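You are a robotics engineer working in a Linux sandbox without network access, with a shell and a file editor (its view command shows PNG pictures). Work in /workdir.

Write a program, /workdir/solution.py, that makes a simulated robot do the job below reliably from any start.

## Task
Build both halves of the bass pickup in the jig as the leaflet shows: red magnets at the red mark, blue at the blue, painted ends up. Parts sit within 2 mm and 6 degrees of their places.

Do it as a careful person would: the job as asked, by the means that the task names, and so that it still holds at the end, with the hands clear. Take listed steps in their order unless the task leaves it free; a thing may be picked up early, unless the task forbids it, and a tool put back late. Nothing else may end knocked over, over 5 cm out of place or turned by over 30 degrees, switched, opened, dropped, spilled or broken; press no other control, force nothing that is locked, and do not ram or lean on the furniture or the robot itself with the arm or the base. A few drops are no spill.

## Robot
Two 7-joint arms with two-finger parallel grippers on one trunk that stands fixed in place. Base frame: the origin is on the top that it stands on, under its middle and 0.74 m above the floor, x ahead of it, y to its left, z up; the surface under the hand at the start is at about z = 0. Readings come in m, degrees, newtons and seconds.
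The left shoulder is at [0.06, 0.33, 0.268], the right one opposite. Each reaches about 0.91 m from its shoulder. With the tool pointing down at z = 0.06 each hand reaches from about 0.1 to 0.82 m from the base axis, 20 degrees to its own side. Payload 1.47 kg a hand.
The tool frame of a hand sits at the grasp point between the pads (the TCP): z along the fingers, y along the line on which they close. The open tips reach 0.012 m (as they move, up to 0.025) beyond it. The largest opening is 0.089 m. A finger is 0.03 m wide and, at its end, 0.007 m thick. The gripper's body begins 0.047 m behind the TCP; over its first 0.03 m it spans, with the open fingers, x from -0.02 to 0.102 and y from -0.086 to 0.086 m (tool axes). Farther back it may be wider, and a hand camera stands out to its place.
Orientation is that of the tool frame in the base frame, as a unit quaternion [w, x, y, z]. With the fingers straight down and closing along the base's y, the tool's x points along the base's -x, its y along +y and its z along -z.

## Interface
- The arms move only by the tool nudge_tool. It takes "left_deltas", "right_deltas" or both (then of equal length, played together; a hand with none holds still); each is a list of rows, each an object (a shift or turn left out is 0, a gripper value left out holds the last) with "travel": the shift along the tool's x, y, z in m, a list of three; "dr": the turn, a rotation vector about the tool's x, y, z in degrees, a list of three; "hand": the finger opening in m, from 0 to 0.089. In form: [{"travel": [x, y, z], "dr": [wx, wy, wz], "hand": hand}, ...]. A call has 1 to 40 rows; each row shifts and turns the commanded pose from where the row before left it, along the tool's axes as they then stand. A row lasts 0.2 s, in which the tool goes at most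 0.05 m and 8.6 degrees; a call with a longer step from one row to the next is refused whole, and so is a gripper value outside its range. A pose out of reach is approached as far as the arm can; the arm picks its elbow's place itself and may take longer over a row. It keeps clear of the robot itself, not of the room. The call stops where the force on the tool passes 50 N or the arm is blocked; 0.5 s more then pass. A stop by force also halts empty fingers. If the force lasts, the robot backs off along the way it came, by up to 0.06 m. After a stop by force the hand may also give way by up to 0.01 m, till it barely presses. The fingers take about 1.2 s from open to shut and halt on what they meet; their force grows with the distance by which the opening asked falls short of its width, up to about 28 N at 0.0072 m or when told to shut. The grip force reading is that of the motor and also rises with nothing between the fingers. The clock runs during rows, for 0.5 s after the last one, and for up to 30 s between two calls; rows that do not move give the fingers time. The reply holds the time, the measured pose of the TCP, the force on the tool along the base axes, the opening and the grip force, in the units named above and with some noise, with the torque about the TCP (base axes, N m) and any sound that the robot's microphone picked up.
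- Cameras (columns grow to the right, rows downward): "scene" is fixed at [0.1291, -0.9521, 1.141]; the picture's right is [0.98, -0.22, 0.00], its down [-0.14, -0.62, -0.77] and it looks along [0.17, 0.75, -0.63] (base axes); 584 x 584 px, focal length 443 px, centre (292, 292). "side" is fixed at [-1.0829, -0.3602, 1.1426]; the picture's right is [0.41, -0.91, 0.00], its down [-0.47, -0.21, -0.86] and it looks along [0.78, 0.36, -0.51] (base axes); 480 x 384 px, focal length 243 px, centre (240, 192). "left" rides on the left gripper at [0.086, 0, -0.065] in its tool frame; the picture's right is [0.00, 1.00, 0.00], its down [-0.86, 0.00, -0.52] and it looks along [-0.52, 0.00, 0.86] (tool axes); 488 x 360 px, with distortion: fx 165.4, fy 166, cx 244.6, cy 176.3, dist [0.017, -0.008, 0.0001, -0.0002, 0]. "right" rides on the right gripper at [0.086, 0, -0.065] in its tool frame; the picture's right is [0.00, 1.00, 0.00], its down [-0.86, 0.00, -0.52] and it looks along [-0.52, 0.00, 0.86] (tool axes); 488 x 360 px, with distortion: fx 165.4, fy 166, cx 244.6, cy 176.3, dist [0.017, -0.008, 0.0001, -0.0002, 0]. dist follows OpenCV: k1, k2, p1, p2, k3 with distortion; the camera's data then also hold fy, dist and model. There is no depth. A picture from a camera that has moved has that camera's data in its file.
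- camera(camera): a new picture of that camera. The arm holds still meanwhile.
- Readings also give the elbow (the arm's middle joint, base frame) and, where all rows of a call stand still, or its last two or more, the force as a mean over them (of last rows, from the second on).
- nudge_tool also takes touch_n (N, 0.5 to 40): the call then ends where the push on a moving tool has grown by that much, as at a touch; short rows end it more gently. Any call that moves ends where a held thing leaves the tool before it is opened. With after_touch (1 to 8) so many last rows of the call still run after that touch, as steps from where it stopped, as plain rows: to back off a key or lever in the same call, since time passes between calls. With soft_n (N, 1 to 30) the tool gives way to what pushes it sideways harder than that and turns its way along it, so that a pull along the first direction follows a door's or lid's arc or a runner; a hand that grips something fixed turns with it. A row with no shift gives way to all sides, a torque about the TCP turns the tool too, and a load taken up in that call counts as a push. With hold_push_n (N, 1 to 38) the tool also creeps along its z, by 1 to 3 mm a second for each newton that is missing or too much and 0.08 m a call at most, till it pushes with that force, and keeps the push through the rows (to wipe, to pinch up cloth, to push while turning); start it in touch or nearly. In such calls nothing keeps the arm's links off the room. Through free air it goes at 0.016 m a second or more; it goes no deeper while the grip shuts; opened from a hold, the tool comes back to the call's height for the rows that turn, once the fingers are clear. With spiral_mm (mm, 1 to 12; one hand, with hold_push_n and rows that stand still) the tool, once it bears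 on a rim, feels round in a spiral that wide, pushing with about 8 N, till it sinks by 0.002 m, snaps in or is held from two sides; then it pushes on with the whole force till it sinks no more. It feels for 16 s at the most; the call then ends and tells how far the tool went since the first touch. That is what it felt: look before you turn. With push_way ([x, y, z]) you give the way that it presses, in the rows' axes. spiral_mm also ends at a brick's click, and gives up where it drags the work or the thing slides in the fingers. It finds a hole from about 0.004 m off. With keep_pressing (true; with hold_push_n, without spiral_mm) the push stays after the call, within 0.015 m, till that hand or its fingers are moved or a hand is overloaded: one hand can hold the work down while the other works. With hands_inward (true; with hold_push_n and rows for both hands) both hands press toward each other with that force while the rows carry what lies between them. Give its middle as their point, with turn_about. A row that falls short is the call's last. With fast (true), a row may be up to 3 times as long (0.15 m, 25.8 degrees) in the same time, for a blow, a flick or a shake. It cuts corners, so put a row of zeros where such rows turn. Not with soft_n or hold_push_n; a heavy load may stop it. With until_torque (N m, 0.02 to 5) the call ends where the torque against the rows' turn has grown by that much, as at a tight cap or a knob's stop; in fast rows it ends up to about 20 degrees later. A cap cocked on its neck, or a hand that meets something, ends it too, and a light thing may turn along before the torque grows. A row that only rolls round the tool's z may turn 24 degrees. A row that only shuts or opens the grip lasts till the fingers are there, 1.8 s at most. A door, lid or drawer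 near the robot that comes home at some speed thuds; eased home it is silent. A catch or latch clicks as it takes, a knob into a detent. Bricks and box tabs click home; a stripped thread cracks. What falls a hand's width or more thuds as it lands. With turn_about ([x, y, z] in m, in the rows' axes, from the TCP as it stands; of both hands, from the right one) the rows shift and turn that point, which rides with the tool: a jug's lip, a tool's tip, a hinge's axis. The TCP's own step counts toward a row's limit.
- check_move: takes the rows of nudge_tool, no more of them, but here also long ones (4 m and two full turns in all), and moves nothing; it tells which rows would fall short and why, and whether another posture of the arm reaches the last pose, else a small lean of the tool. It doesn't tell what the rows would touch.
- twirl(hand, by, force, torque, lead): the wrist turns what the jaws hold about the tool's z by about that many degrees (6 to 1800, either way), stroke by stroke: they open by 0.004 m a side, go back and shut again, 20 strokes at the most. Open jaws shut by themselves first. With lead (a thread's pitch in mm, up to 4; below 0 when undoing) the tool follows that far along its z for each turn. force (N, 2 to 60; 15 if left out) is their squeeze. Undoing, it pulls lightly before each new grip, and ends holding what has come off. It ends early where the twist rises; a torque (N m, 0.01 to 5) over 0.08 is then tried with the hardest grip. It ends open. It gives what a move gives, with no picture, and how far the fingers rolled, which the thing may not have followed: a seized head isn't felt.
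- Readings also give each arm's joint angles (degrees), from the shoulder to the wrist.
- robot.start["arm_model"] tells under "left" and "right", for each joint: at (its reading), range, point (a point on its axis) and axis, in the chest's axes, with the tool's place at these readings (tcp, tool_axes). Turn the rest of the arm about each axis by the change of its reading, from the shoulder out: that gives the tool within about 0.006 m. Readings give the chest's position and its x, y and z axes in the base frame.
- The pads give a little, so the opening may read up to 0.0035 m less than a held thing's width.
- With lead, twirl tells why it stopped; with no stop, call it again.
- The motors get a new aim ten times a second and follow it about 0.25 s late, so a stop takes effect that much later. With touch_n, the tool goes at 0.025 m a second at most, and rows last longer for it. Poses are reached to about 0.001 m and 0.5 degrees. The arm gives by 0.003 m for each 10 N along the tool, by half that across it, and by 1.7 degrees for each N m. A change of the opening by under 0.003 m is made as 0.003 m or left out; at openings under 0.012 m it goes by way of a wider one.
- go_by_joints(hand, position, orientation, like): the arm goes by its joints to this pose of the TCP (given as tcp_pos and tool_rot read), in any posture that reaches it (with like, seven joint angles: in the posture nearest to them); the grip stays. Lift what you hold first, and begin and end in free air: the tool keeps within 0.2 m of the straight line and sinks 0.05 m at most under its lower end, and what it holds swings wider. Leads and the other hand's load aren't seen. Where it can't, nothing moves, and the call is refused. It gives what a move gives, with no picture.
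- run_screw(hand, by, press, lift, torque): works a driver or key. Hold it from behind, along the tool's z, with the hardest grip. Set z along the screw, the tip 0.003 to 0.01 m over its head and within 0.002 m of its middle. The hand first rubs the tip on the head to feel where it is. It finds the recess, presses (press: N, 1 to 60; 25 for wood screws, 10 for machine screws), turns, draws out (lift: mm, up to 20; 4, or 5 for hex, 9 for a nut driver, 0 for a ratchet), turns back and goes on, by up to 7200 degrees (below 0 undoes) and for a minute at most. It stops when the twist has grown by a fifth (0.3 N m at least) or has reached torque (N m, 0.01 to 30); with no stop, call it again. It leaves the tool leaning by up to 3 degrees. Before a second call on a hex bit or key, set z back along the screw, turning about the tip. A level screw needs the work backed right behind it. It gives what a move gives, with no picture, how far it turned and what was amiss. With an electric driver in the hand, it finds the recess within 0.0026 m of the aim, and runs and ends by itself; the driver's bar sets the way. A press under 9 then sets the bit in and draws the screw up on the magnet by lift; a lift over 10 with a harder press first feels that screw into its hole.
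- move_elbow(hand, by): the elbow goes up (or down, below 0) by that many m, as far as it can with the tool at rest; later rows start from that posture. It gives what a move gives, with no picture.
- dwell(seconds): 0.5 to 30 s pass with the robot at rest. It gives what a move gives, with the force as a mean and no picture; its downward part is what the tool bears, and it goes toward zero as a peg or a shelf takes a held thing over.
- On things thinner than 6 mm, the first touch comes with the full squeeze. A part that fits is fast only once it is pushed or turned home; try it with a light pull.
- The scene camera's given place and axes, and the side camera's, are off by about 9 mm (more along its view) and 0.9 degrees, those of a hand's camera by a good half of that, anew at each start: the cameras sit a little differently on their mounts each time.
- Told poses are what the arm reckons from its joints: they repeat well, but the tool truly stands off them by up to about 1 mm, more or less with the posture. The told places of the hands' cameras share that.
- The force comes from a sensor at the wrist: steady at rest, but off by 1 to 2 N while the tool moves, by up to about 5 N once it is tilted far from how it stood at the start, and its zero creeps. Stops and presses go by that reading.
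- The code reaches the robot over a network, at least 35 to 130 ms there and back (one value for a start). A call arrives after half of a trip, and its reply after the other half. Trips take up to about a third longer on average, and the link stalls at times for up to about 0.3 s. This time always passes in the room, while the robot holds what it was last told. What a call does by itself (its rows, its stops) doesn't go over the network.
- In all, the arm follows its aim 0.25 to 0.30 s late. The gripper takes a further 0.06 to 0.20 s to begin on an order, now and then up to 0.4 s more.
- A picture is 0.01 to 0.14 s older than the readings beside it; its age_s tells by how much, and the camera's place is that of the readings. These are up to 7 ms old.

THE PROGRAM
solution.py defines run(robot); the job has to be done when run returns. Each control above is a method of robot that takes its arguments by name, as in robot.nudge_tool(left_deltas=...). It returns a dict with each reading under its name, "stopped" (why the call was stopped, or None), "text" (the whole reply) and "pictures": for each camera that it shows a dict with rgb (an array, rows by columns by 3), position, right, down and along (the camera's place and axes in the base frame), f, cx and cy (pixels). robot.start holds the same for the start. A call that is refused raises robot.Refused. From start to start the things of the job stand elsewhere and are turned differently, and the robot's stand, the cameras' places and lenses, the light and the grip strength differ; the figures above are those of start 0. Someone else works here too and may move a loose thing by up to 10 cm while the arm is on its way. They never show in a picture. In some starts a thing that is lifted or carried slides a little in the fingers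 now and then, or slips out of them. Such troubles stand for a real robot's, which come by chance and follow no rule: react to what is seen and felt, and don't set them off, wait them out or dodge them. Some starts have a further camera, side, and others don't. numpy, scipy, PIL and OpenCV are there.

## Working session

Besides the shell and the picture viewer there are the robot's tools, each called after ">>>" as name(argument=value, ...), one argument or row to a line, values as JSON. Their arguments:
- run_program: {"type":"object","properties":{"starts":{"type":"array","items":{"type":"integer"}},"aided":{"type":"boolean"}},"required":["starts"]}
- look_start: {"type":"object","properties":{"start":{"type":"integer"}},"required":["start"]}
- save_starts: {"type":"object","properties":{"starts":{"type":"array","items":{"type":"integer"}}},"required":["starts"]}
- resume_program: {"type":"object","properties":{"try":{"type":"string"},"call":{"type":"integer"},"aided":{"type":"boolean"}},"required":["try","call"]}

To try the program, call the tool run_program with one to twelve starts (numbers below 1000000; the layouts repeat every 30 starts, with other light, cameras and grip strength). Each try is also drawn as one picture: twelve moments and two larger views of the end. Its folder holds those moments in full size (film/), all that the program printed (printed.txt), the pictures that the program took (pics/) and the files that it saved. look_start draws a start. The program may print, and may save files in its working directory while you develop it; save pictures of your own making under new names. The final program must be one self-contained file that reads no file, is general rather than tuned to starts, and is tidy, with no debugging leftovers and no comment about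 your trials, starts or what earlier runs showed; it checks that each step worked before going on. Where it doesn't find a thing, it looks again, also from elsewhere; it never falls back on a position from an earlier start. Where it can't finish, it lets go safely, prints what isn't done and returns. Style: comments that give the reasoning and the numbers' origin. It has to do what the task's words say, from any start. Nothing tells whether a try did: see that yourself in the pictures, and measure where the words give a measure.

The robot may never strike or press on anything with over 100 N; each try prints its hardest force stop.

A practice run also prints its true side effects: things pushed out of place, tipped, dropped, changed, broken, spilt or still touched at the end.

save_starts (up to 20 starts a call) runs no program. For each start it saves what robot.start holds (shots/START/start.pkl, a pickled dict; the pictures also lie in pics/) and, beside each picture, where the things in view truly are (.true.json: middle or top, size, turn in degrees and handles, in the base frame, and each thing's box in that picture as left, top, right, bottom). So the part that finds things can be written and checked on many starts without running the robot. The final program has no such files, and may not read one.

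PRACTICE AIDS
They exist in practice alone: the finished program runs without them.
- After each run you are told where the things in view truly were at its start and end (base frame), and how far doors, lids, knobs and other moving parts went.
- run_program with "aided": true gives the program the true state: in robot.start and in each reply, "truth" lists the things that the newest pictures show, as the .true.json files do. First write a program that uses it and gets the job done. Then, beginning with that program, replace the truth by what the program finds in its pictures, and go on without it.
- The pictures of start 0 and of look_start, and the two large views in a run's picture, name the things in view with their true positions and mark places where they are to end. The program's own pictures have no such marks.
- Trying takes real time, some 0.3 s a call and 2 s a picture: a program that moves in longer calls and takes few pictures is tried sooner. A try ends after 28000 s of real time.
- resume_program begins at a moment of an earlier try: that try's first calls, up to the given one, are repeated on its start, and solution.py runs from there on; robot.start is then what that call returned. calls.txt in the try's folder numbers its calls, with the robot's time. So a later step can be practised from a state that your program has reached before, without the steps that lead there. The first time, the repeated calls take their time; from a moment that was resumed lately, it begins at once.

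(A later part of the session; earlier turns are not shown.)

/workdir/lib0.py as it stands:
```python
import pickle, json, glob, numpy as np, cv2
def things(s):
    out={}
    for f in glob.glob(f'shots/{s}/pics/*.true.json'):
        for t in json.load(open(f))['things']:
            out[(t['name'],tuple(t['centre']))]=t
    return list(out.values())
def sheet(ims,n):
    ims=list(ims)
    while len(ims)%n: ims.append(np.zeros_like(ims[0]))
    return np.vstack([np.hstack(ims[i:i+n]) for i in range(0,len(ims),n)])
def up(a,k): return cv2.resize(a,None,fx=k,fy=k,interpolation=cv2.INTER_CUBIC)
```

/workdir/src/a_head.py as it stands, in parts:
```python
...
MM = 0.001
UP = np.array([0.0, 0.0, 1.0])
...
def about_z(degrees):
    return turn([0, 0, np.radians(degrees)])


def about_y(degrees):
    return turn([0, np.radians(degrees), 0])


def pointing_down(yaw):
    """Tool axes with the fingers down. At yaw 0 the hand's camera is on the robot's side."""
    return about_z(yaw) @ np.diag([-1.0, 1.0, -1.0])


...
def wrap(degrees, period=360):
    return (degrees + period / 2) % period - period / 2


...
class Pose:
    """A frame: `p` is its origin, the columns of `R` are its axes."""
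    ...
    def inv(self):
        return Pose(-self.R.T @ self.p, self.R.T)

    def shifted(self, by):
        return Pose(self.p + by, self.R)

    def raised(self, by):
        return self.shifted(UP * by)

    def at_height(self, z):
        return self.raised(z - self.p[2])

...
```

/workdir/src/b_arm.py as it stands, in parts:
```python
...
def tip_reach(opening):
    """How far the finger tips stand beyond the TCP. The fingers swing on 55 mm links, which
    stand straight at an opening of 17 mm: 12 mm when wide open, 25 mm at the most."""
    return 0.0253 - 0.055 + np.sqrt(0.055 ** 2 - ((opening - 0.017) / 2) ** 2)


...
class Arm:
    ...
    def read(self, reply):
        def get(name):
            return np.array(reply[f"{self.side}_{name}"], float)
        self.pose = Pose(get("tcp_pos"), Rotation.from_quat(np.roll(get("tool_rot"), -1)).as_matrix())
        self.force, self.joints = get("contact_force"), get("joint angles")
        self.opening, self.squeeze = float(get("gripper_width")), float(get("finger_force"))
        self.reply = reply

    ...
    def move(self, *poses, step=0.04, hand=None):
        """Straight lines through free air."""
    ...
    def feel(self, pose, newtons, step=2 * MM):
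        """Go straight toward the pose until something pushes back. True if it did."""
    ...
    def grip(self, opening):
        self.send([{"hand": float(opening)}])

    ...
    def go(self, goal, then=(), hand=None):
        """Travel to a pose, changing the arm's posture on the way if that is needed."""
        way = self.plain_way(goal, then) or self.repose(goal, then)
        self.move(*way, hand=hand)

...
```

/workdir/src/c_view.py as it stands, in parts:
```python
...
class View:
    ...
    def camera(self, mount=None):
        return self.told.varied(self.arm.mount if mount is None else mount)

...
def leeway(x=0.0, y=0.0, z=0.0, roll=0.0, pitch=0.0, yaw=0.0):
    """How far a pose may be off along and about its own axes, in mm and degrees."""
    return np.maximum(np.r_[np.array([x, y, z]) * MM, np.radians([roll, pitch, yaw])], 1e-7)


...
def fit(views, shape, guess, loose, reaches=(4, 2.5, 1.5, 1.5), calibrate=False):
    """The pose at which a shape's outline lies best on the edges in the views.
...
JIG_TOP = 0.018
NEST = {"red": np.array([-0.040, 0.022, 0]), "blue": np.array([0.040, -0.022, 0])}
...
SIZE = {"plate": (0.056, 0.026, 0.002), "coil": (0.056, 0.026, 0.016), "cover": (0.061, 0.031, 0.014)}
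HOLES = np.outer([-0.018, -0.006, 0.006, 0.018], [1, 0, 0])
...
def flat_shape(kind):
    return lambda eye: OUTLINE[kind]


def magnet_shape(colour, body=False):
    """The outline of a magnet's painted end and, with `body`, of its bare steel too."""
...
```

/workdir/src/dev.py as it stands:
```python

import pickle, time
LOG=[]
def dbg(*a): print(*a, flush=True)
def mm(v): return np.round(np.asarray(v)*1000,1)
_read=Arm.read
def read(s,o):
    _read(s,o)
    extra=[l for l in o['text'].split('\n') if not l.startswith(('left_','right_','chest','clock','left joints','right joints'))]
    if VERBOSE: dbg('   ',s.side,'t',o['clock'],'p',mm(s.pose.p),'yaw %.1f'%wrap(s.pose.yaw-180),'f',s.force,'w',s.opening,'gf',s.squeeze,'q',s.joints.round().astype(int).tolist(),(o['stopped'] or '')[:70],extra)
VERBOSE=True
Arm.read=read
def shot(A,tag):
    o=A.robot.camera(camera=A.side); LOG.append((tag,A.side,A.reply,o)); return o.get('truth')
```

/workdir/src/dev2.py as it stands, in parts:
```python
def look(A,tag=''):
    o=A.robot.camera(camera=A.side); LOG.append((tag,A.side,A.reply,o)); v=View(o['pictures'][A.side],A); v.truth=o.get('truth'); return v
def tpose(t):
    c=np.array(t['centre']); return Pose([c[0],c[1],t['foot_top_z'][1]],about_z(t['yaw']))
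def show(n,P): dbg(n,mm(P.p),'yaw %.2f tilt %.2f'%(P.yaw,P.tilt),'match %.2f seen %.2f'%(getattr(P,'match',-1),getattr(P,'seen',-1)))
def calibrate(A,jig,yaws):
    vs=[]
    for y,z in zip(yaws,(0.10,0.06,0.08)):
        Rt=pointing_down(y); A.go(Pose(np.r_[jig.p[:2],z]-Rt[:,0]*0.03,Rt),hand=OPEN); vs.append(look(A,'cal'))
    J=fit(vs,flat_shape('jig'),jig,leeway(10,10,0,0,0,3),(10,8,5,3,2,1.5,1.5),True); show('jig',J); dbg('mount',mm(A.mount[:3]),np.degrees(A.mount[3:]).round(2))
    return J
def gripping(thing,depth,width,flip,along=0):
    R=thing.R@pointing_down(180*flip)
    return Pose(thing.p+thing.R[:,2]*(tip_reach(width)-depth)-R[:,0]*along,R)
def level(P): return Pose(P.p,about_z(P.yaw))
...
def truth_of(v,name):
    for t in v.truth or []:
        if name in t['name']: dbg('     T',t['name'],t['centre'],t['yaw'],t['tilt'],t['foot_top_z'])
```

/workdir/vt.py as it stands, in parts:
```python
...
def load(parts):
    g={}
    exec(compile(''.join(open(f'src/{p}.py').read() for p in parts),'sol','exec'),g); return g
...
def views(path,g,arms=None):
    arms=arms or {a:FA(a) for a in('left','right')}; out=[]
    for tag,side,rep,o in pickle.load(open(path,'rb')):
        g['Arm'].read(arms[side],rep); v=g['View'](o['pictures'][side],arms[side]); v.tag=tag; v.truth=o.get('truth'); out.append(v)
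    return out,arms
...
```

>>> run_program(
  starts=[2,12,16,19,20,21],
  aided=true,
)

```text
start 2: the program ran to its end; ended at 69 s after 58 calls; force stops 0; side effects: none; picture: runs/011_start2/film.png
truly, at the start (base frame, m): pickup jig middle [0.26, -0.208, 0.012], turned 21.0 degrees; brass base plate middle [0.259, 0.08, 0.017], turned -87.0 degrees; wound coil middle [0.309, 0.19, 0.008], turned -90.0 degrees; pickup cover middle [0.389, 0.141, 0.012], turned 156.0 degrees; north pole magnet middle [0.252, -0.343, 0.01], turned 152.0 degrees; north pole magnet middle [0.284, -0.384, 0.022], turned -90.0 degrees; north pole magnet middle [0.336, -0.416, 0.022], turned -90.0 degrees; north pole magnet middle [0.365, -0.44, 0.01], turned -46.0 degrees; brass base plate middle [0.259, -0.01, 0.017], turned -92.0 degrees; wound coil middle [0.411, 0.063, 0.016], turned 16.0 degrees; pickup cover middle [0.378, -0.065, 0.012], turned 180.0 degrees; south pole magnet middle [0.365, -0.329, 0.01], turned -123.0 degrees; south pole magnet middle [0.336, -0.384, 0.022], turned -90.0 degrees; south pole magnet middle [0.252, -0.447, 0.01], turned 145.0 degrees; south pole magnet middle [0.284, -0.448, 0.022], turned -90.0 degrees; pickup leaflet middle [0.534, -0.192, 0.133], turned -90.0 degrees
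truly, at the end (base frame, m): pickup jig middle [0.26, -0.208, 0.012], turned 21.0 degrees; brass base plate middle [0.259, 0.08, 0.017], turned -87.0 degrees; wound coil middle [0.309, 0.19, 0.008], turned -90.0 degrees; pickup cover middle [0.389, 0.141, 0.012], turned 156.0 degrees; north pole magnet middle [0.252, -0.343, 0.01], turned 152.0 degrees; north pole magnet middle [0.284, -0.384, 0.022], turned -90.0 degrees; north pole magnet middle [0.336, -0.416, 0.022], turned -90.0 degrees; north pole magnet middle [0.365, -0.44, 0.01], turned -46.0 degrees; brass base plate middle [0.259, -0.01, 0.017], turned -92.0 degrees; wound coil middle [0.411, 0.063, 0.016], turned 16.0 degrees; pickup cover middle [0.378, -0.065, 0.012], turned 180.0 degrees; south pole magnet middle [0.365, -0.329, 0.01], turned -123.0 degrees; south pole magnet middle [0.336, -0.384, 0.022], turned -90.0 degrees; south pole magnet middle [0.252, -0.447, 0.01], turned 145.0 degrees; south pole magnet middle [0.284, -0.448, 0.022], turned -90.0 degrees; magnet stand middle [0.31, -0.4, 0.009], turned -90.0 degrees
real 144.3167326450348

start 12: the program ran to its end; ended at 67 s after 58 calls; force stops 0; side effects: none; picture: runs/011_start12/film.png
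truly, at the start (base frame, m): pickup jig middle [0.205, -0.088, 0.012], turned 145.0 degrees; brass base plate middle [0.209, 0.18, 0.017], turned -87.0 degrees; wound coil middle [0.241, 0.275, 0.008], turned -2.0 degrees; pickup cover middle [0.334, 0.272, 0.007], turned 141.0 degrees; north pole magnet middle [0.233, -0.255, 0.022], turned -85.0 degrees; north pole magnet middle [0.291, -0.314, 0.022], turned -85.0 degrees; north pole magnet middle [0.331, -0.305, 0.004], turned 134.0 degrees; brass base plate middle [0.209, 0.09, 0.017], turned -92.0 degrees; wound coil middle [0.273, 0.09, 0.016], turned -85.0 degrees; pickup cover middle [0.337, 0.09, 0.015], turned -96.0 degrees; south pole magnet middle [0.296, -0.207, 0.004], turned -156.0 degrees; south pole magnet middle [0.288, -0.282, 0.022], turned -85.0 degrees; south pole magnet middle [0.199, -0.357, 0.004], turned -84.0 degrees; south pole magnet middle [0.242, -0.351, 0.022], turned -85.0 degrees; pickup leaflet middle [0.498, -0.051, 0.133], turned -85.0 degrees; coil board middle [0.275, 0.135, 0.008], turned -90.0 degrees
truly, at the end (base frame, m): pickup jig middle [0.205, -0.088, 0.012], turned 145.0 degrees; brass base plate middle [0.209, 0.18, 0.017], turned -87.0 degrees; wound coil middle [0.241, 0.275, 0.008], turned -2.0 degrees; pickup cover middle [0.334, 0.272, 0.007], turned 141.0 degrees; north pole magnet middle [0.233, -0.255, 0.022], turned -85.0 degrees; north pole magnet middle [0.213, -0.23, 0.01], turned -55.0 degrees; north pole magnet middle [0.291, -0.314, 0.022], turned -85.0 degrees; north pole magnet middle [0.331, -0.305, 0.004], turned 134.0 degrees; brass base plate middle [0.209, 0.09, 0.017], turned -92.0 degrees; wound coil middle [0.273, 0.09, 0.016],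 turned -85.0 degrees; pickup cover middle [0.337, 0.09, 0.015], turned -96.0 degrees; south pole magnet middle [0.296, -0.207, 0.004], turned -156.0 degrees; south pole magnet middle [0.288, -0.282, 0.022], turned -85.0 degrees; south pole magnet middle [0.199, -0.357, 0.004], turned -84.0 degrees; south pole magnet middle [0.242, -0.351, 0.022], turned -85.0 degrees; magnet stand middle [0.263, -0.301, 0.009], turned -85.0 degrees
real 144.49693036079407

start 16: the program ran to its end; ended at 70 s after 58 calls; force stops 0; side effects: none; picture: runs/011_start16/film.png
truly, at the start (base frame, m): pickup jig middle [0.26, 0.01, 0.012], turned -90.0 degrees; brass base plate middle [0.209, 0.28, 0.017], turned -87.0 degrees; wound coil middle [0.21, 0.392, 0.008], turned -67.0 degrees; pickup cover middle [0.337, 0.28, 0.015], turned -88.0 degrees; north pole magnet middle [0.19, -0.19, 0.004], turned 101.0 degrees; north pole magnet middle [0.202, -0.127, 0.01], turned 72.0 degrees; north pole magnet middle [0.27, -0.275, 0.01], turned -81.0 degrees; north pole magnet middle [0.318, -0.258, 0.01], turned 117.0 degrees; brass base plate middle [0.209, 0.19, 0.017], turned -92.0 degrees; wound coil middle [0.273, 0.19, 0.016], turned -85.0 degrees; pickup cover middle [0.337, 0.19, 0.015], turned -96.0 degrees; south pole magnet middle [0.286, -0.152, 0.022], turned -90.0 degrees; south pole magnet middle [0.286, -0.184, 0.022], turned -90.0 degrees; south pole magnet middle [0.19, -0.224, 0.004], turned -86.0 degrees; south pole magnet middle [0.205, -0.255, 0.01], turned 121.0 degrees; pickup leaflet middle [0.505, -0.031, 0.133], turned -90.0 degrees
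truly, at the end (base frame, m): pickup jig middle [0.26, 0.01, 0.012], turned -90.0 degrees; brass base plate middle [0.209, 0.28, 0.017], turned -87.0 degrees; wound coil middle [0.21, 0.392, 0.008], turned -67.0 degrees; pickup cover middle [0.337, 0.28, 0.015], turned -88.0 degrees; north pole magnet middle [0.19, -0.19, 0.004], turned 101.0 degrees; north pole magnet middle [0.202, -0.127, 0.01], turned 72.0 degrees; north pole magnet middle [0.318, -0.258, 0.01], turned 117.0 degrees; brass base plate middle [0.209, 0.19, 0.017], turned -92.0 degrees; wound coil middle [0.273, 0.19, 0.016], turned -85.0 degrees; pickup cover middle [0.337, 0.19, 0.015], turned -96.0 degrees; south pole magnet middle [0.286, -0.152, 0.022], turned -90.0 degrees; south pole magnet middle [0.286, -0.184, 0.022], turned -90.0 degrees; pickup leaflet middle [0.505, -0.031, 0.133], turned -90.0 degrees; magnet stand middle [0.26, -0.2, 0.009], turned -90.0 degrees; coil board middle [0.275, 0.235, 0.008], turned -90.0 degrees; patch plug middle [0.198, 0.61, 0.011], turned -90.0 degrees
real 180.3853280544281

start 19: the program ran to its end; ended at 63 s after 58 calls; force stops 0; side effects: none; picture: runs/011_start19/film.png
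truly, at the start (base frame, m): pickup jig middle [0.274, -0.042, 0.012], turned 93.0 degrees; brass base plate middle [0.259, 0.23, 0.017], turned -87.0 degrees; wound coil middle [0.316, 0.286, 0.014], turned 82.0 degrees; pickup cover middle [0.393, 0.27, 0.014], turned 7.0 degrees; north pole magnet middle [0.284, -0.202, 0.022], turned -90.0 degrees; north pole magnet middle [0.284, -0.234, 0.022], turned -90.0 degrees; north pole magnet middle [0.336, -0.266, 0.022], turned -90.0 degrees; north pole magnet middle [0.336, -0.298, 0.022], turned -90.0 degrees; brass base plate middle [0.259, 0.14, 0.017], turned -92.0 degrees; wound coil middle [0.33, 0.108, 0.016], turned -119.0 degrees; pickup cover middle [0.387, 0.14, 0.015], turned -96.0 degrees; south pole magnet middle [0.363, -0.235, 0.01], turned 16.0 degrees; south pole magnet middle [0.336, -0.234, 0.022], turned -90.0 degrees; south pole magnet middle [0.284, -0.266, 0.022], turned -90.0 degrees; south pole magnet middle [0.284, -0.298, 0.022], turned -90.0 degrees; pickup leaflet middle [0.539, 0.01, 0.133], turned -88.0 degrees
truly, at the end (base frame, m): pickup jig middle [0.274, -0.042, 0.012], turned 93.0 degrees; brass base plate middle [0.259, 0.23, 0.017], turned -87.0 degrees; wound coil middle [0.316, 0.286, 0.014], turned 82.0 degrees; pickup cover middle [0.393, 0.27, 0.014], turned 7.0 degrees; north pole magnet middle [0.284, -0.202, 0.022], turned -90.0 degrees; north pole magnet middle [0.284, -0.234, 0.022], turned -90.0 degrees; north pole magnet middle [0.336, -0.266, 0.022], turned -90.0 degrees; north pole magnet middle [0.336, -0.298, 0.022], turned -90.0 degrees; brass base plate middle [0.259, 0.14, 0.017], turned -92.0 degrees; wound coil middle [0.33, 0.108, 0.016], turned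 -119.0 degrees; pickup cover middle [0.387, 0.14, 0.015], turned -96.0 degrees; south pole magnet middle [0.363, -0.235, 0.01], turned 16.0 degrees; south pole magnet middle [0.336, -0.234, 0.022], turned -90.0 degrees; magnet stand middle [0.31, -0.25, 0.009], turned -90.0 degrees; pickup leaflet middle [0.539, 0.01, 0.133], turned -88.0 degrees; coil board middle [0.325, 0.185, 0.008], turned -90.0 degrees
real 133.55548310279846

start 20: the program ran to its end; ended at 70 s after 58 calls; force stops 0; side effects: none; picture: runs/011_start20/film.png
truly, at the start (base frame, m): pickup jig middle [0.26, -0.19, 0.012], turned -90.0 degrees; brass base plate middle [0.209, 0.08, 0.017], turned -87.0 degrees; wound coil middle [0.314, 0.101, 0.016], turned 55.0 degrees; pickup cover middle [0.25, 0.191, 0.007], turned 82.0 degrees; north pole magnet middle [0.234, -0.352, 0.022], turned -90.0 degrees; north pole magnet middle [0.234, -0.384, 0.022], turned -90.0 degrees; north pole magnet middle [0.332, -0.465, 0.004], turned 88.0 degrees; north pole magnet middle [0.286, -0.448, 0.022], turned -90.0 degrees; brass base plate middle [0.209, -0.01, 0.017], turned -92.0 degrees; wound coil middle [0.38, 0.111, 0.013], turned -84.0 degrees; pickup cover middle [0.337, -0.01, 0.015], turned -96.0 degrees; south pole magnet middle [0.314, -0.401, 0.01], turned 179.0 degrees; south pole magnet middle [0.286, -0.384, 0.022], turned -90.0 degrees; south pole magnet middle [0.234, -0.416, 0.022], turned -90.0 degrees; south pole magnet middle [0.234, -0.448, 0.022], turned -90.0 degrees; pickup leaflet middle [0.493, -0.169, 0.133], turned -90.0 degrees
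truly, at the end (base frame, m): pickup jig middle [0.26, -0.19, 0.012], turned -90.0 degrees; brass base plate middle [0.209, 0.08, 0.017], turned -87.0 degrees; wound coil middle [0.314, 0.101, 0.016], turned 55.0 degrees; pickup cover middle [0.25, 0.191, 0.007], turned 82.0 degrees; north pole magnet middle [0.234, -0.352, 0.022], turned -90.0 degrees; north pole magnet middle [0.234, -0.384, 0.022], turned -90.0 degrees; north pole magnet middle [0.332, -0.465, 0.004], turned 88.0 degrees; brass base plate middle [0.209, -0.01, 0.017], turned -92.0 degrees; wound coil middle [0.38, 0.111, 0.013], turned -84.0 degrees; pickup cover middle [0.337, -0.01, 0.015], turned -96.0 degrees; south pole magnet middle [0.314, -0.401, 0.01], turned 179.0 degrees; south pole magnet middle [0.286, -0.384, 0.022], turned -90.0 degrees; pickup leaflet middle [0.493, -0.169, 0.133], turned -90.0 degrees; magnet stand middle [0.26, -0.4, 0.009], turned -90.0 degrees; coil board middle [0.275, 0.035, 0.008], turned -90.0 degrees; patch plug middle [0.198, 0.45, 0.011], turned -90.0 degrees
real 145.11127352714539

start 21: the program ran to its end; ended at 59 s after 58 calls; force stops 0; side effects: none; picture: runs/011_start21/film.png
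truly, at the start (base frame, m): pickup jig middle [0.262, -0.194, 0.012], turned -6.0 degrees; brass base plate middle [0.209, 0.03, 0.017], turned -87.0 degrees; wound coil middle [0.25, 0.134, 0.008], turned 25.0 degrees; pickup cover middle [0.332, 0.096, 0.012], turned 54.0 degrees; north pole magnet middle [0.234, -0.402, 0.022], turned -90.0 degrees; north pole magnet middle [0.202, -0.376, 0.01], turned 103.0 degrees; north pole magnet middle [0.316, -0.507, 0.01], turned 101.0 degrees; north pole magnet middle [0.332, -0.477, 0.004], turned -91.0 degrees; brass base plate middle [0.209, -0.06, 0.017], turned -92.0 degrees; wound coil middle [0.273, -0.06, 0.016], turned -85.0 degrees; pickup cover middle [0.337, -0.06, 0.015], turned -96.0 degrees; south pole magnet middle [0.315, -0.424, 0.01], turned -6.0 degrees; south pole magnet middle [0.286, -0.434, 0.022], turned -90.0 degrees; south pole magnet middle [0.19, -0.465, 0.004], turned 87.0 degrees; south pole magnet middle [0.234, -0.498, 0.022], turned -90.0 degrees; pickup leaflet middle [0.485, -0.194, 0.133], turned -89.0 degrees
truly, at the end (base frame, m): pickup jig middle [0.262, -0.194, 0.012], turned -6.0 degrees; brass base plate middle [0.209, 0.03, 0.017], turned -87.0 degrees; wound coil middle [0.25, 0.134, 0.008], turned 25.0 degrees; pickup cover middle [0.332, 0.096, 0.012], turned 54.0 degrees; north pole magnet middle [0.202, -0.376, 0.01], turned 103.0 degrees; north pole magnet middle [0.316, -0.507, 0.01], turned 101.0 degrees; north pole magnet middle [0.332, -0.477, 0.004], turned -91.0 degrees; brass base plate middle [0.209, -0.06, 0.017], turned -92.0 degrees; wound coil middle [0.273, -0.06, 0.016], turned -85.0 degrees; pickup cover middle [0.337, -0.06, 0.015], turned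 -96.0 degrees; south pole magnet middle [0.315, -0.424, 0.01], turned -6.0 degrees; south pole magnet middle [0.286, -0.434, 0.022], turned -90.0 degrees; pickup leaflet middle [0.485, -0.194, 0.133], turned -89.0 degrees; coil board middle [0.275, -0.015, 0.008], turned -90.0 degrees; magnet stand middle [0.26, -0.45, 0.009], turned -90.0 degrees; patch plug middle [0.198, 0.4, 0.011], turned -90.0 degrees
real 126.30199193954468
```

```bash
ls /workdir/runs
```

```text
003_start1
004_start1
005_start1
006_start1
007_start1
008_start1
009_start1
010_start1
011_start12
011_start16
011_start19
011_start2
011_start20
011_start21
```

```bash
cd /workdir; cat > t1.py <<'E'
from vt import *
G=load(['a_head','b_arm','c_view']); globals().update(G)
ims=[]
for s in (2,12,16,19,20,21):
    V,arms=views(f'runs/011_start{s}/log.pkl',G)
    ims+=[V[i].rgb.astype(np.uint8)[...,::-1][:300] for i in (1,4,10)]
cv2.imwrite('v/a.png',sheet(ims,3))
E
python t1.py
```

```text
(no output)
```

View /workdir/v/a.png

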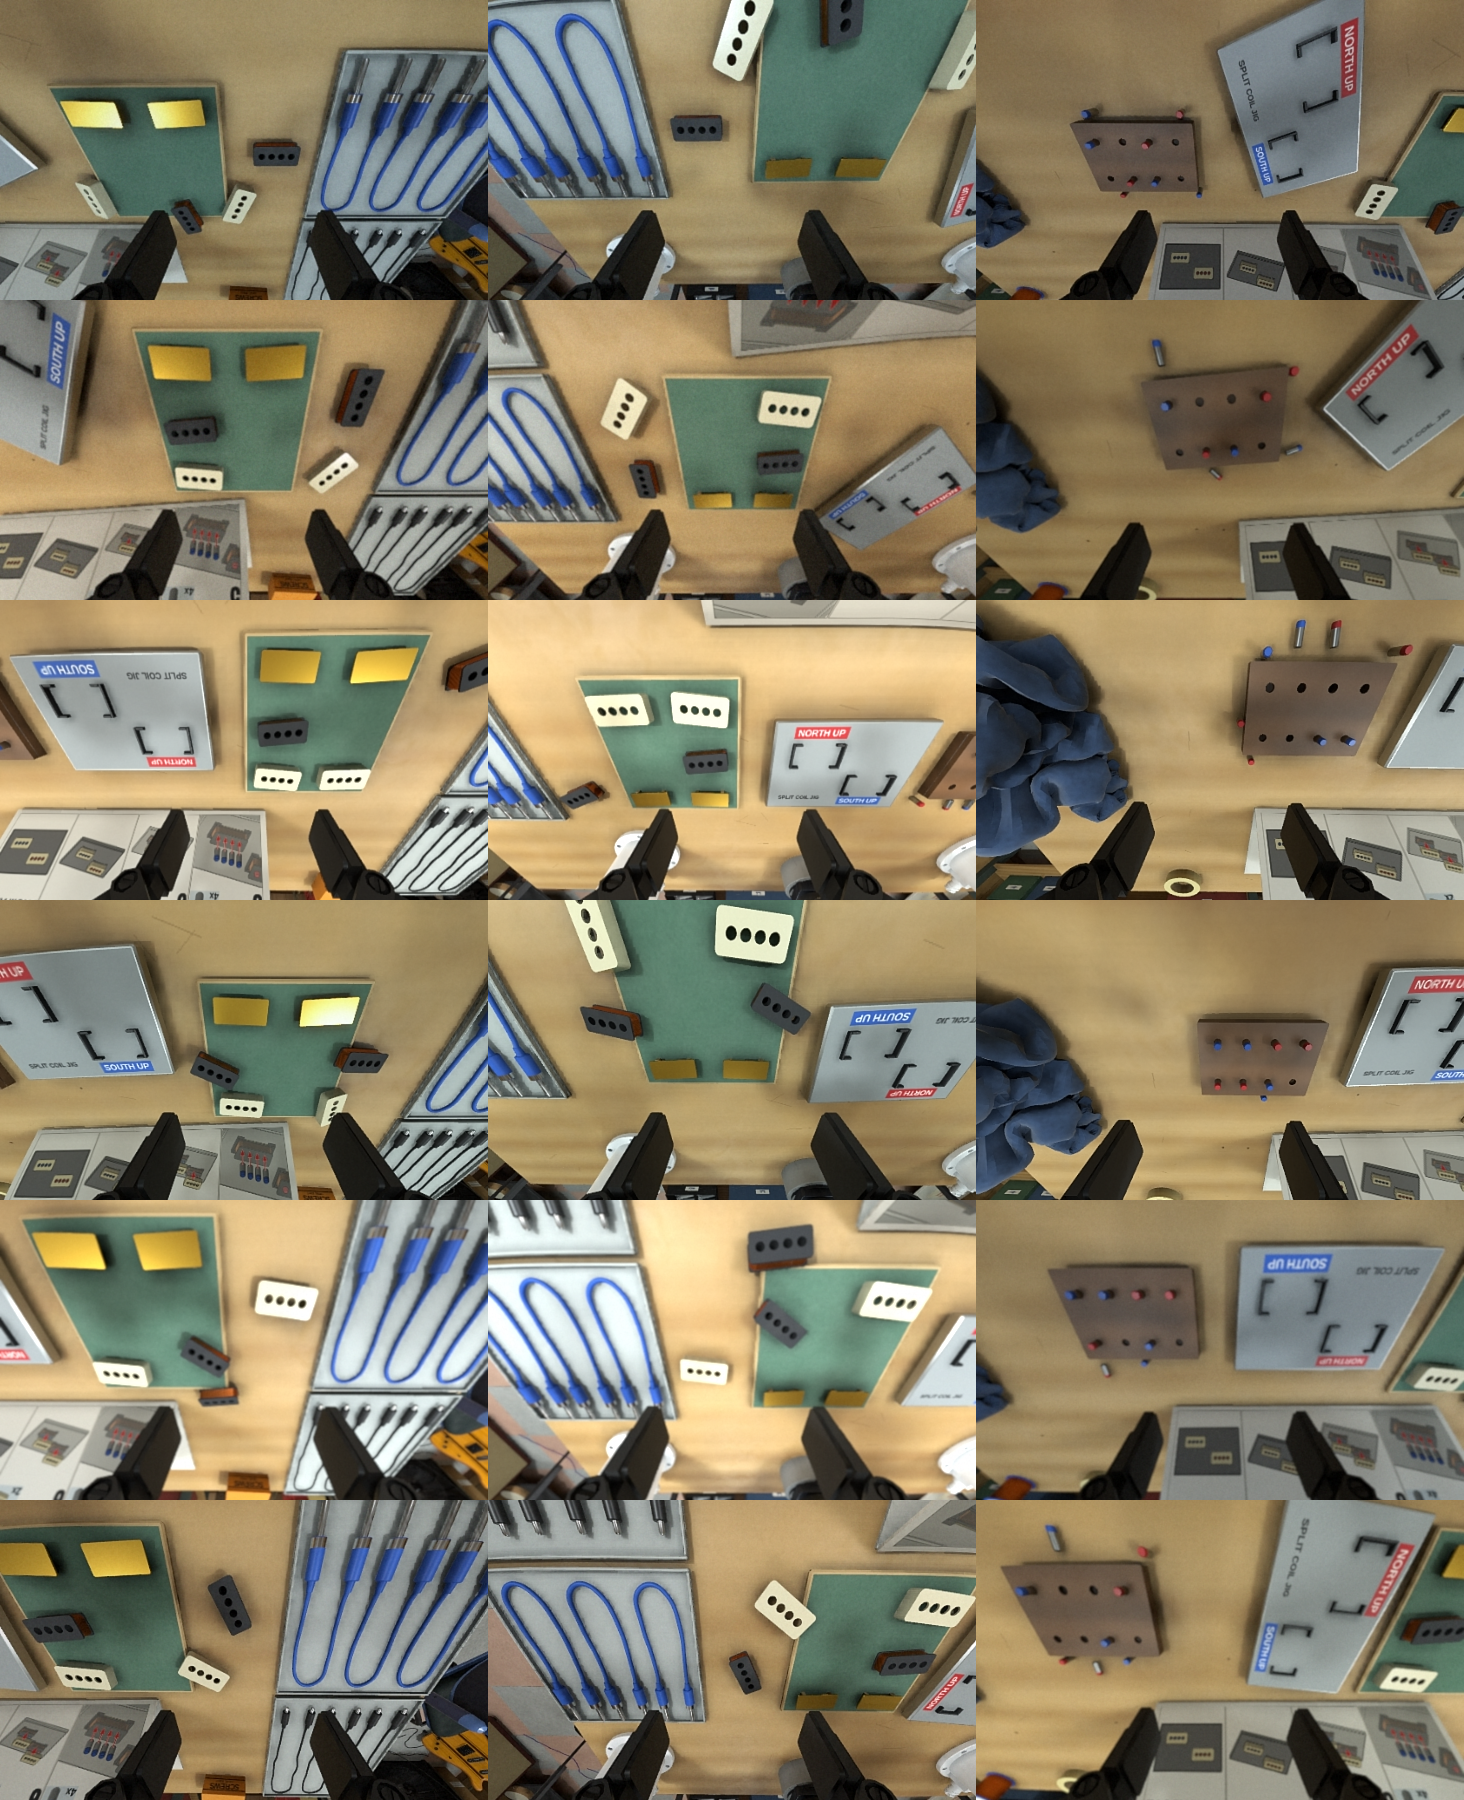

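```bash
cd /workdir; cat >> src/dev2.py <<'E'
def park(A): A.go(Pose([0.2,0.62*A.outward,0.25],pointing_down(60*A.outward)))
def upright(goal,held,want):
    goal=Pose(goal.p,pointing_down(goal.yaw-180)); return goal.shifted(want-goal(held.p))
def flat_job(L,jig,P,kind,depth,col,rest,rim):
    w=SIZE[kind][1]
    flip=0 if -100<wrap(P.yaw)<130 and P.yaw>-60 else 1
    g=gripping(P,depth,w,flip)
    L.go(g.raised(0.025),then=[g],hand=w+0.014)
    v=look(L,kind+'_hover'); P=fit([v],flat_shape(kind),P,leeway(3,3,0.5,0.5,0.5,3)); show('seen',P)
    g=gripping(level(P),depth,w,flip)
    L.move(g.raised(0.010)); L.feel(g,3); L.grip(0); dbg('w',L.opening)
    held=L.pose.inv()@P; show('held0',held)
    def target(jig): return jig@Pose(NEST[col]+UP*rest,about_z(0 if flip==0 else 180))
    goal=target(jig)@held.inv()
    L.go(goal.raised(rim+0.006),then=[goal])
    v=look(L,kind+'_over'); J=fit([v],flat_shape('jig'),jig,leeway(2,2,0,0,0,1)); show('jig',J)
    H=fit([v],flat_shape(kind),L.pose@held,leeway(1,1,0.3,.3,.3,1)); held=L.pose.inv()@H; show('held2',held)
    goal=upright(target(J)@held.inv(),held,target(J).p)
    return goal,J,target
E
cat > ex6.py <<'E'
def run(robot):
    global VERBOSE
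    t0=time.time()
    VERBOSE=False
    L=Arm(robot,'left'); R=Arm(robot,'right')
    T=robot.start['truth']
    def get(n): return [t for t in T if t['name']==n]
    try:
        park(R)
        jig=tpose(get('pickup jig')[0]).at_height(JIG_TOP)
        jig=calibrate(L,jig,(0,100,200))
        for kind,name,depth,rest,rim in (('plate','brass base plate',0.0055,0.002,0.005),('coil','wound coil',0.012,0.018,0.003)):
            goal,J,target=flat_job(L,jig,tpose(get(name)[0]),kind,depth,'red',rest,rim)
            hit=L.feel(goal.raised(-0.002),8,step=2*MM); dbg('hit',hit,'rel',mm(goal.R.T@(L.pose.p-goal.p)),'f',(goal.R.T@L.force).round(1))
            L.grip(0.034)
        park(L)
        jig=calibrate(R,jig,(0,-100,-200))
        dbg('CHECKPOINT',R.reply['clock'],R.mount.tolist(),L.mount.tolist(),jig.p.tolist(),jig.yaw)
        A=R
        mags=[t for t in get('north pole magnet') if t['tilt']<5]
        coil=jig@Pose(NEST['red']+UP*0.018)
        for k,t in enumerate(mags):
            M=tpose(t); yaw=0 if M.p[2]<0.025 else -90
            Rt=pointing_down(yaw)
            def mg(M): return Pose(M.p+UP*(tip_reach(0.008)-0.007)-Rt[:,0]*0.0105,Rt)
            A.go(mg(M).raised(0.02).shifted(-Rt[:,0]*0.05),hand=0.02); v0=look(A,'mag_pre')
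            A.move(mg(M).raised(0.012)); v=look(A,'mag_hover')
            show('m0',fit([v0],magnet_shape('red'),M,leeway(2,2,0.01))); show('m1',fit([v],magnet_shape('red'),M,leeway(2,2,0.01)))
            M=fit([v0,v],magnet_shape('red'),M,leeway(2,2,1)); show('m01',M); dbg(t['centre'])
            M=Pose(M.p); hit=A.feel(mg(M),3); A.grip(0); dbg('grip',hit,A.opening,A.squeeze,A.force)
            held=A.pose.inv()@M; show('held0',held)
            yaw=-36 if k!=1 else -126
            def over(C): return Pose([0,0,0],pointing_down(yaw)).shifted(C(HOLES[k])+UP*0.020-pointing_down(yaw)@held.p)
            A.go(over(coil).raised(0.010))
            v=look(A,'mag_over'); C=fit([v],flat_shape('coil'),coil,leeway(1,1,0.01,0,0,1)); show('coil',C)
            H=fit([v],magnet_shape('red',True),A.pose@held,leeway(1,1,0.1,1,0.1)); h=A.pose.inv()@H; h.match=H.match; h.seen=H.seen; show('held1',h)
            held.p[1]=h.p[1]
            goal=over(C)
            offs=[(0,0)] if k else [(0,0),(.7,0),(1.4,0),(2,0),(-.7,0),(-1.4,0),(0,.7),(0,1.4),(0,-.7),(0,-1.4),(0,0)]
            for o in offs:
                gg=goal.shifted(goal.R@np.r_[o,0]*MM)
                A.move(gg.raised(0.005),gg.raised(0.002),step=0.008); p0=A.pose.p
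                hit=A.feel(gg.raised(-0.008),6,step=2*MM)
                dbg('OFF',o,'pre',mm(goal.R.T@(p0-goal.p)),'hit',hit,'rel',mm(goal.R.T@(A.pose.p-goal.p)),'f',(goal.R.T@A.force).round(1),'w',A.opening)
                if hit and o==(2,0): look(A,'mag_rim')
            v=look(A,'mag_in'); truth_of(v,'north')
            A.grip(0.016); dbg([l for l in A.reply['text'].split('\n') if 'sound' in l or 'heard' in l]); A.move(A.aim.raised(0.015)); v=look(A,'mag_done'); truth_of(v,'north')
            show('final',fit([v],magnet_shape('red'),Pose(C(HOLES[k])+UP*0.004),leeway(0.1,0.1,5)))
    except Setback as e: dbg('SETBACK',e)
    pickle.dump(LOG,open('log.pkl','wb'))
    dbg('real',time.time()-t0)
E
cat src/a_head.py src/b_arm.py src/c_view.py src/dev.py src/dev2.py ex6.py > solution.py
```

```text
(no output)
```

>>> run_program(
  starts=[1],
  aided=true,
)

```text
start 1: the program ran to its end; ended at 42 s after 30 calls; force stops 0; side effects: none; picture: runs/012_start1/film.png
truly, at the start (base frame, m): pickup jig middle [0.221, -0.093, 0.012], turned -36.0 degrees; brass base plate middle [0.209, 0.18, 0.017], turned -87.0 degrees; wound coil middle [0.272, 0.154, 0.016], turned -90.0 degrees; pickup cover middle [0.248, 0.296, 0.007], turned 132.0 degrees; north pole magnet middle [0.19, -0.27, 0.004], turned -82.0 degrees; north pole magnet middle [0.234, -0.284, 0.022], turned -90.0 degrees; north pole magnet middle [0.286, -0.316, 0.022], turned -90.0 degrees; north pole magnet middle [0.315, -0.307, 0.01], turned -3.0 degrees; brass base plate middle [0.209, 0.09, 0.017], turned -92.0 degrees; wound coil middle [0.343, 0.164, 0.016], turned 10.0 degrees; pickup cover middle [0.337, 0.09, 0.015], turned -96.0 degrees; south pole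 magnet middle [0.286, -0.252, 0.022], turned -90.0 degrees; south pole magnet middle [0.314, -0.256, 0.01], turned 72.0 degrees; south pole magnet middle [0.234, -0.316, 0.022], turned -90.0 degrees; south pole magnet middle [0.234, -0.348, 0.022], turned -90.0 degrees; pickup leaflet middle [0.497, -0.086, 0.133], turned -89.0 degrees
truly, at the end (base frame, m): pickup jig middle [0.221, -0.093, 0.012], turned -36.0 degrees; brass base plate middle [0.202, -0.052, 0.019], turned 144.0 degrees; wound coil middle [0.271, 0.154, 0.016], turned -90.0 degrees; pickup cover middle [0.248, 0.296, 0.007], turned 132.0 degrees; north pole magnet middle [0.19, -0.27, 0.004], turned -82.0 degrees; north pole magnet middle [0.234, -0.284, 0.022], turned -90.0 degrees; north pole magnet middle [0.286, -0.316, 0.022], turned -90.0 degrees; north pole magnet middle [0.315, -0.307, 0.01], turned -3.0 degrees; brass base plate middle [0.209, 0.09, 0.017], turned -92.0 degrees; wound coil middle [0.343, 0.164, 0.016], turned 10.0 degrees; pickup cover middle [0.337, 0.09, 0.015], turned -96.0 degrees; south pole magnet middle [0.286, -0.252, 0.022], turned -90.0 degrees; south pole magnet middle [0.314, -0.256, 0.01], turned 72.0 degrees; south pole magnet middle [0.234, -0.316, 0.022], turned -90.0 degrees; south pole magnet middle [0.234, -0.348, 0.022], turned -90.0 degrees; coil board middle [0.275, 0.135, 0.008], turned -90.0 degrees
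jig [221.1 -93.1  18. ] yaw -35.79 tilt 0.00 match 1.00 seen 0.97
mount [-3.1 -2.6  4.6] [-0.29 -0.03  0.  ]
seen [208.7 180.2  18.4] yaw -86.83 tilt 0.73 match 0.88 seen 1.00
w 0.026
held0 [ 0.1  0.2 20.1] yaw -0.42 tilt 0.98 match -1.00 seen -1.00
jig [221.7 -92.4  18. ] yaw -35.65 tilt 0.00 match 1.00 seen 0.28
held2 [ 1.2  0.2 20.2] yaw -0.26 tilt 1.12 match -1.00 seen -1.00
hit True rel [ 0.7 -0.4 -3. ] f [-0.2  0.  -0.2]
seen [271.6 154.4  23.8] yaw -89.63 tilt 0.12 match 1.00 seen 1.00
w 0.026
held0 [-0.7  0.1 13.1] yaw -0.20 tilt 0.23 match -1.00 seen -1.00
SETBACK the left arm was held up: stopped in row 4 (left hand): the held thing left the tool; the commanded pose is now the measured one
real 95.52215886116028
```

```bash
cd /workdir; cut -c1-170 runs/012_start1/printed.txt | head -60
```

```text
jig [221.1 -93.1  18. ] yaw -35.79 tilt 0.00 match 1.00 seen 0.97
mount [-3.1 -2.6  4.6] [-0.29 -0.03  0.  ]
seen [208.7 180.2  18.4] yaw -86.83 tilt 0.73 match 0.88 seen 1.00
w 0.026
held0 [ 0.1  0.2 20.1] yaw -0.42 tilt 0.98 match -1.00 seen -1.00
jig [221.7 -92.4  18. ] yaw -35.65 tilt 0.00 match 1.00 seen 0.28
held2 [ 1.2  0.2 20.2] yaw -0.26 tilt 1.12 match -1.00 seen -1.00
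hit True rel [ 0.7 -0.4 -3. ] f [-0.2  0.  -0.2]
seen [271.6 154.4  23.8] yaw -89.63 tilt 0.12 match 1.00 seen 1.00
w 0.026
held0 [-0.7  0.1 13.1] yaw -0.20 tilt 0.23 match -1.00 seen -1.00
SETBACK the left arm was held up: stopped in row 4 (left hand): the held thing left the tool; the commanded pose is now the measured one
real 95.52215886116028
```

```bash
cd /workdir; python - <<'E'
s=open('ex6.py').read()
s=s.replace('''            goal,J,target=flat_job(L,jig,tpose(get(name)[0]),kind,depth,'red',rest,rim)
''','''            t=min(get(name),key=lambda t:t['tilt']*100+abs(t['centre'][1]-0.1))
            for attempt in range(3):
                try:
                    goal,J,target=flat_job(L,jig,tpose(t),kind,depth,'red',rest,rim); break
                except Setback as e:
                    dbg('SLIP',e); L.move(L.aim.raised(0.03)); v=look(L,'slip'); truth_of(v,name)
                    t=min([u for u in v.truth if u['name']==name],key=lambda u:np.linalg.norm(np.array(u['centre'])-L.pose.p))
''')
s=s.replace('''        A=R
''','''        A=R
        try:
            c=np.array([0.26,0.0,0.10])
            for tiltA in (50,):
                RA=pointing_down(-90)@about_y(-tiltA) ; dbg('A axes x',RA[:,0].round(2),'z',RA[:,2].round(2))
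                if RA[2,0]<0: RA=pointing_down(-90)@about_y(tiltA)
                if RA[1,2]<0: RA=about_z(180)@RA
                dbg('A axes x',RA[:,0].round(2),'z',RA[:,2].round(2))
                PA=Pose(c,RA); top=PA([0.027,0,0.021])
                RB=np.c_[RA[:,2],RA[:,1],-RA[:,0]]; dbg(np.linalg.det(RB))
                PB=Pose(top-RB@[0.0105,0,0.018],RB)
                VERBOSE=True
                R.go(PA,hand=0.008)
                L.go(PB.shifted(-RB[:,2]*0.04),hand=0.018); look(L,'hand0')
                L.move(PB.shifted(-RB[:,2]*0.012)); look(L,'hand1')
                L.feel(PB,3); look(L,'hand2'); look(R,'hand2'); robot.camera(camera='scene')
                L.move(PB.shifted(-RB[:,2]*0.04))
        except Setback as e: dbg('SETBACK hand',e)
        park(L); VERBOSE=False
''')
s=s.replace('''            M=tpose(t); yaw=0 if M.p[2]<0.025 else -90
''','''          try:
            M=tpose(t); yaw=(0 if M.p[0]>0.3 else 180) if M.p[2]<0.025 else -90
''')
s=s.replace('''leeway(0.1,0.1,5)))
''','''leeway(0.1,0.1,5)))
          except Setback as e:
            dbg('SLIP',e); A.move(A.aim.raised(0.03)); v=look(A,'slip'); truth_of(v,'north')
''')
s=s.replace("if t['tilt']<5]","if t['tilt']<5][:3]").replace("yaw=-36 if k!=1 else -126","yaw=wrap(jig.yaw+90,180)-90+(0,-90,45)[k]")
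open('ex6.py','w').write(s)
E
cat src/a_head.py src/b_arm.py src/c_view.py src/dev.py src/dev2.py ex6.py > solution.py; python -c "import ast;ast.parse(open('solution.py').read())"
```

```text
(no output)
```

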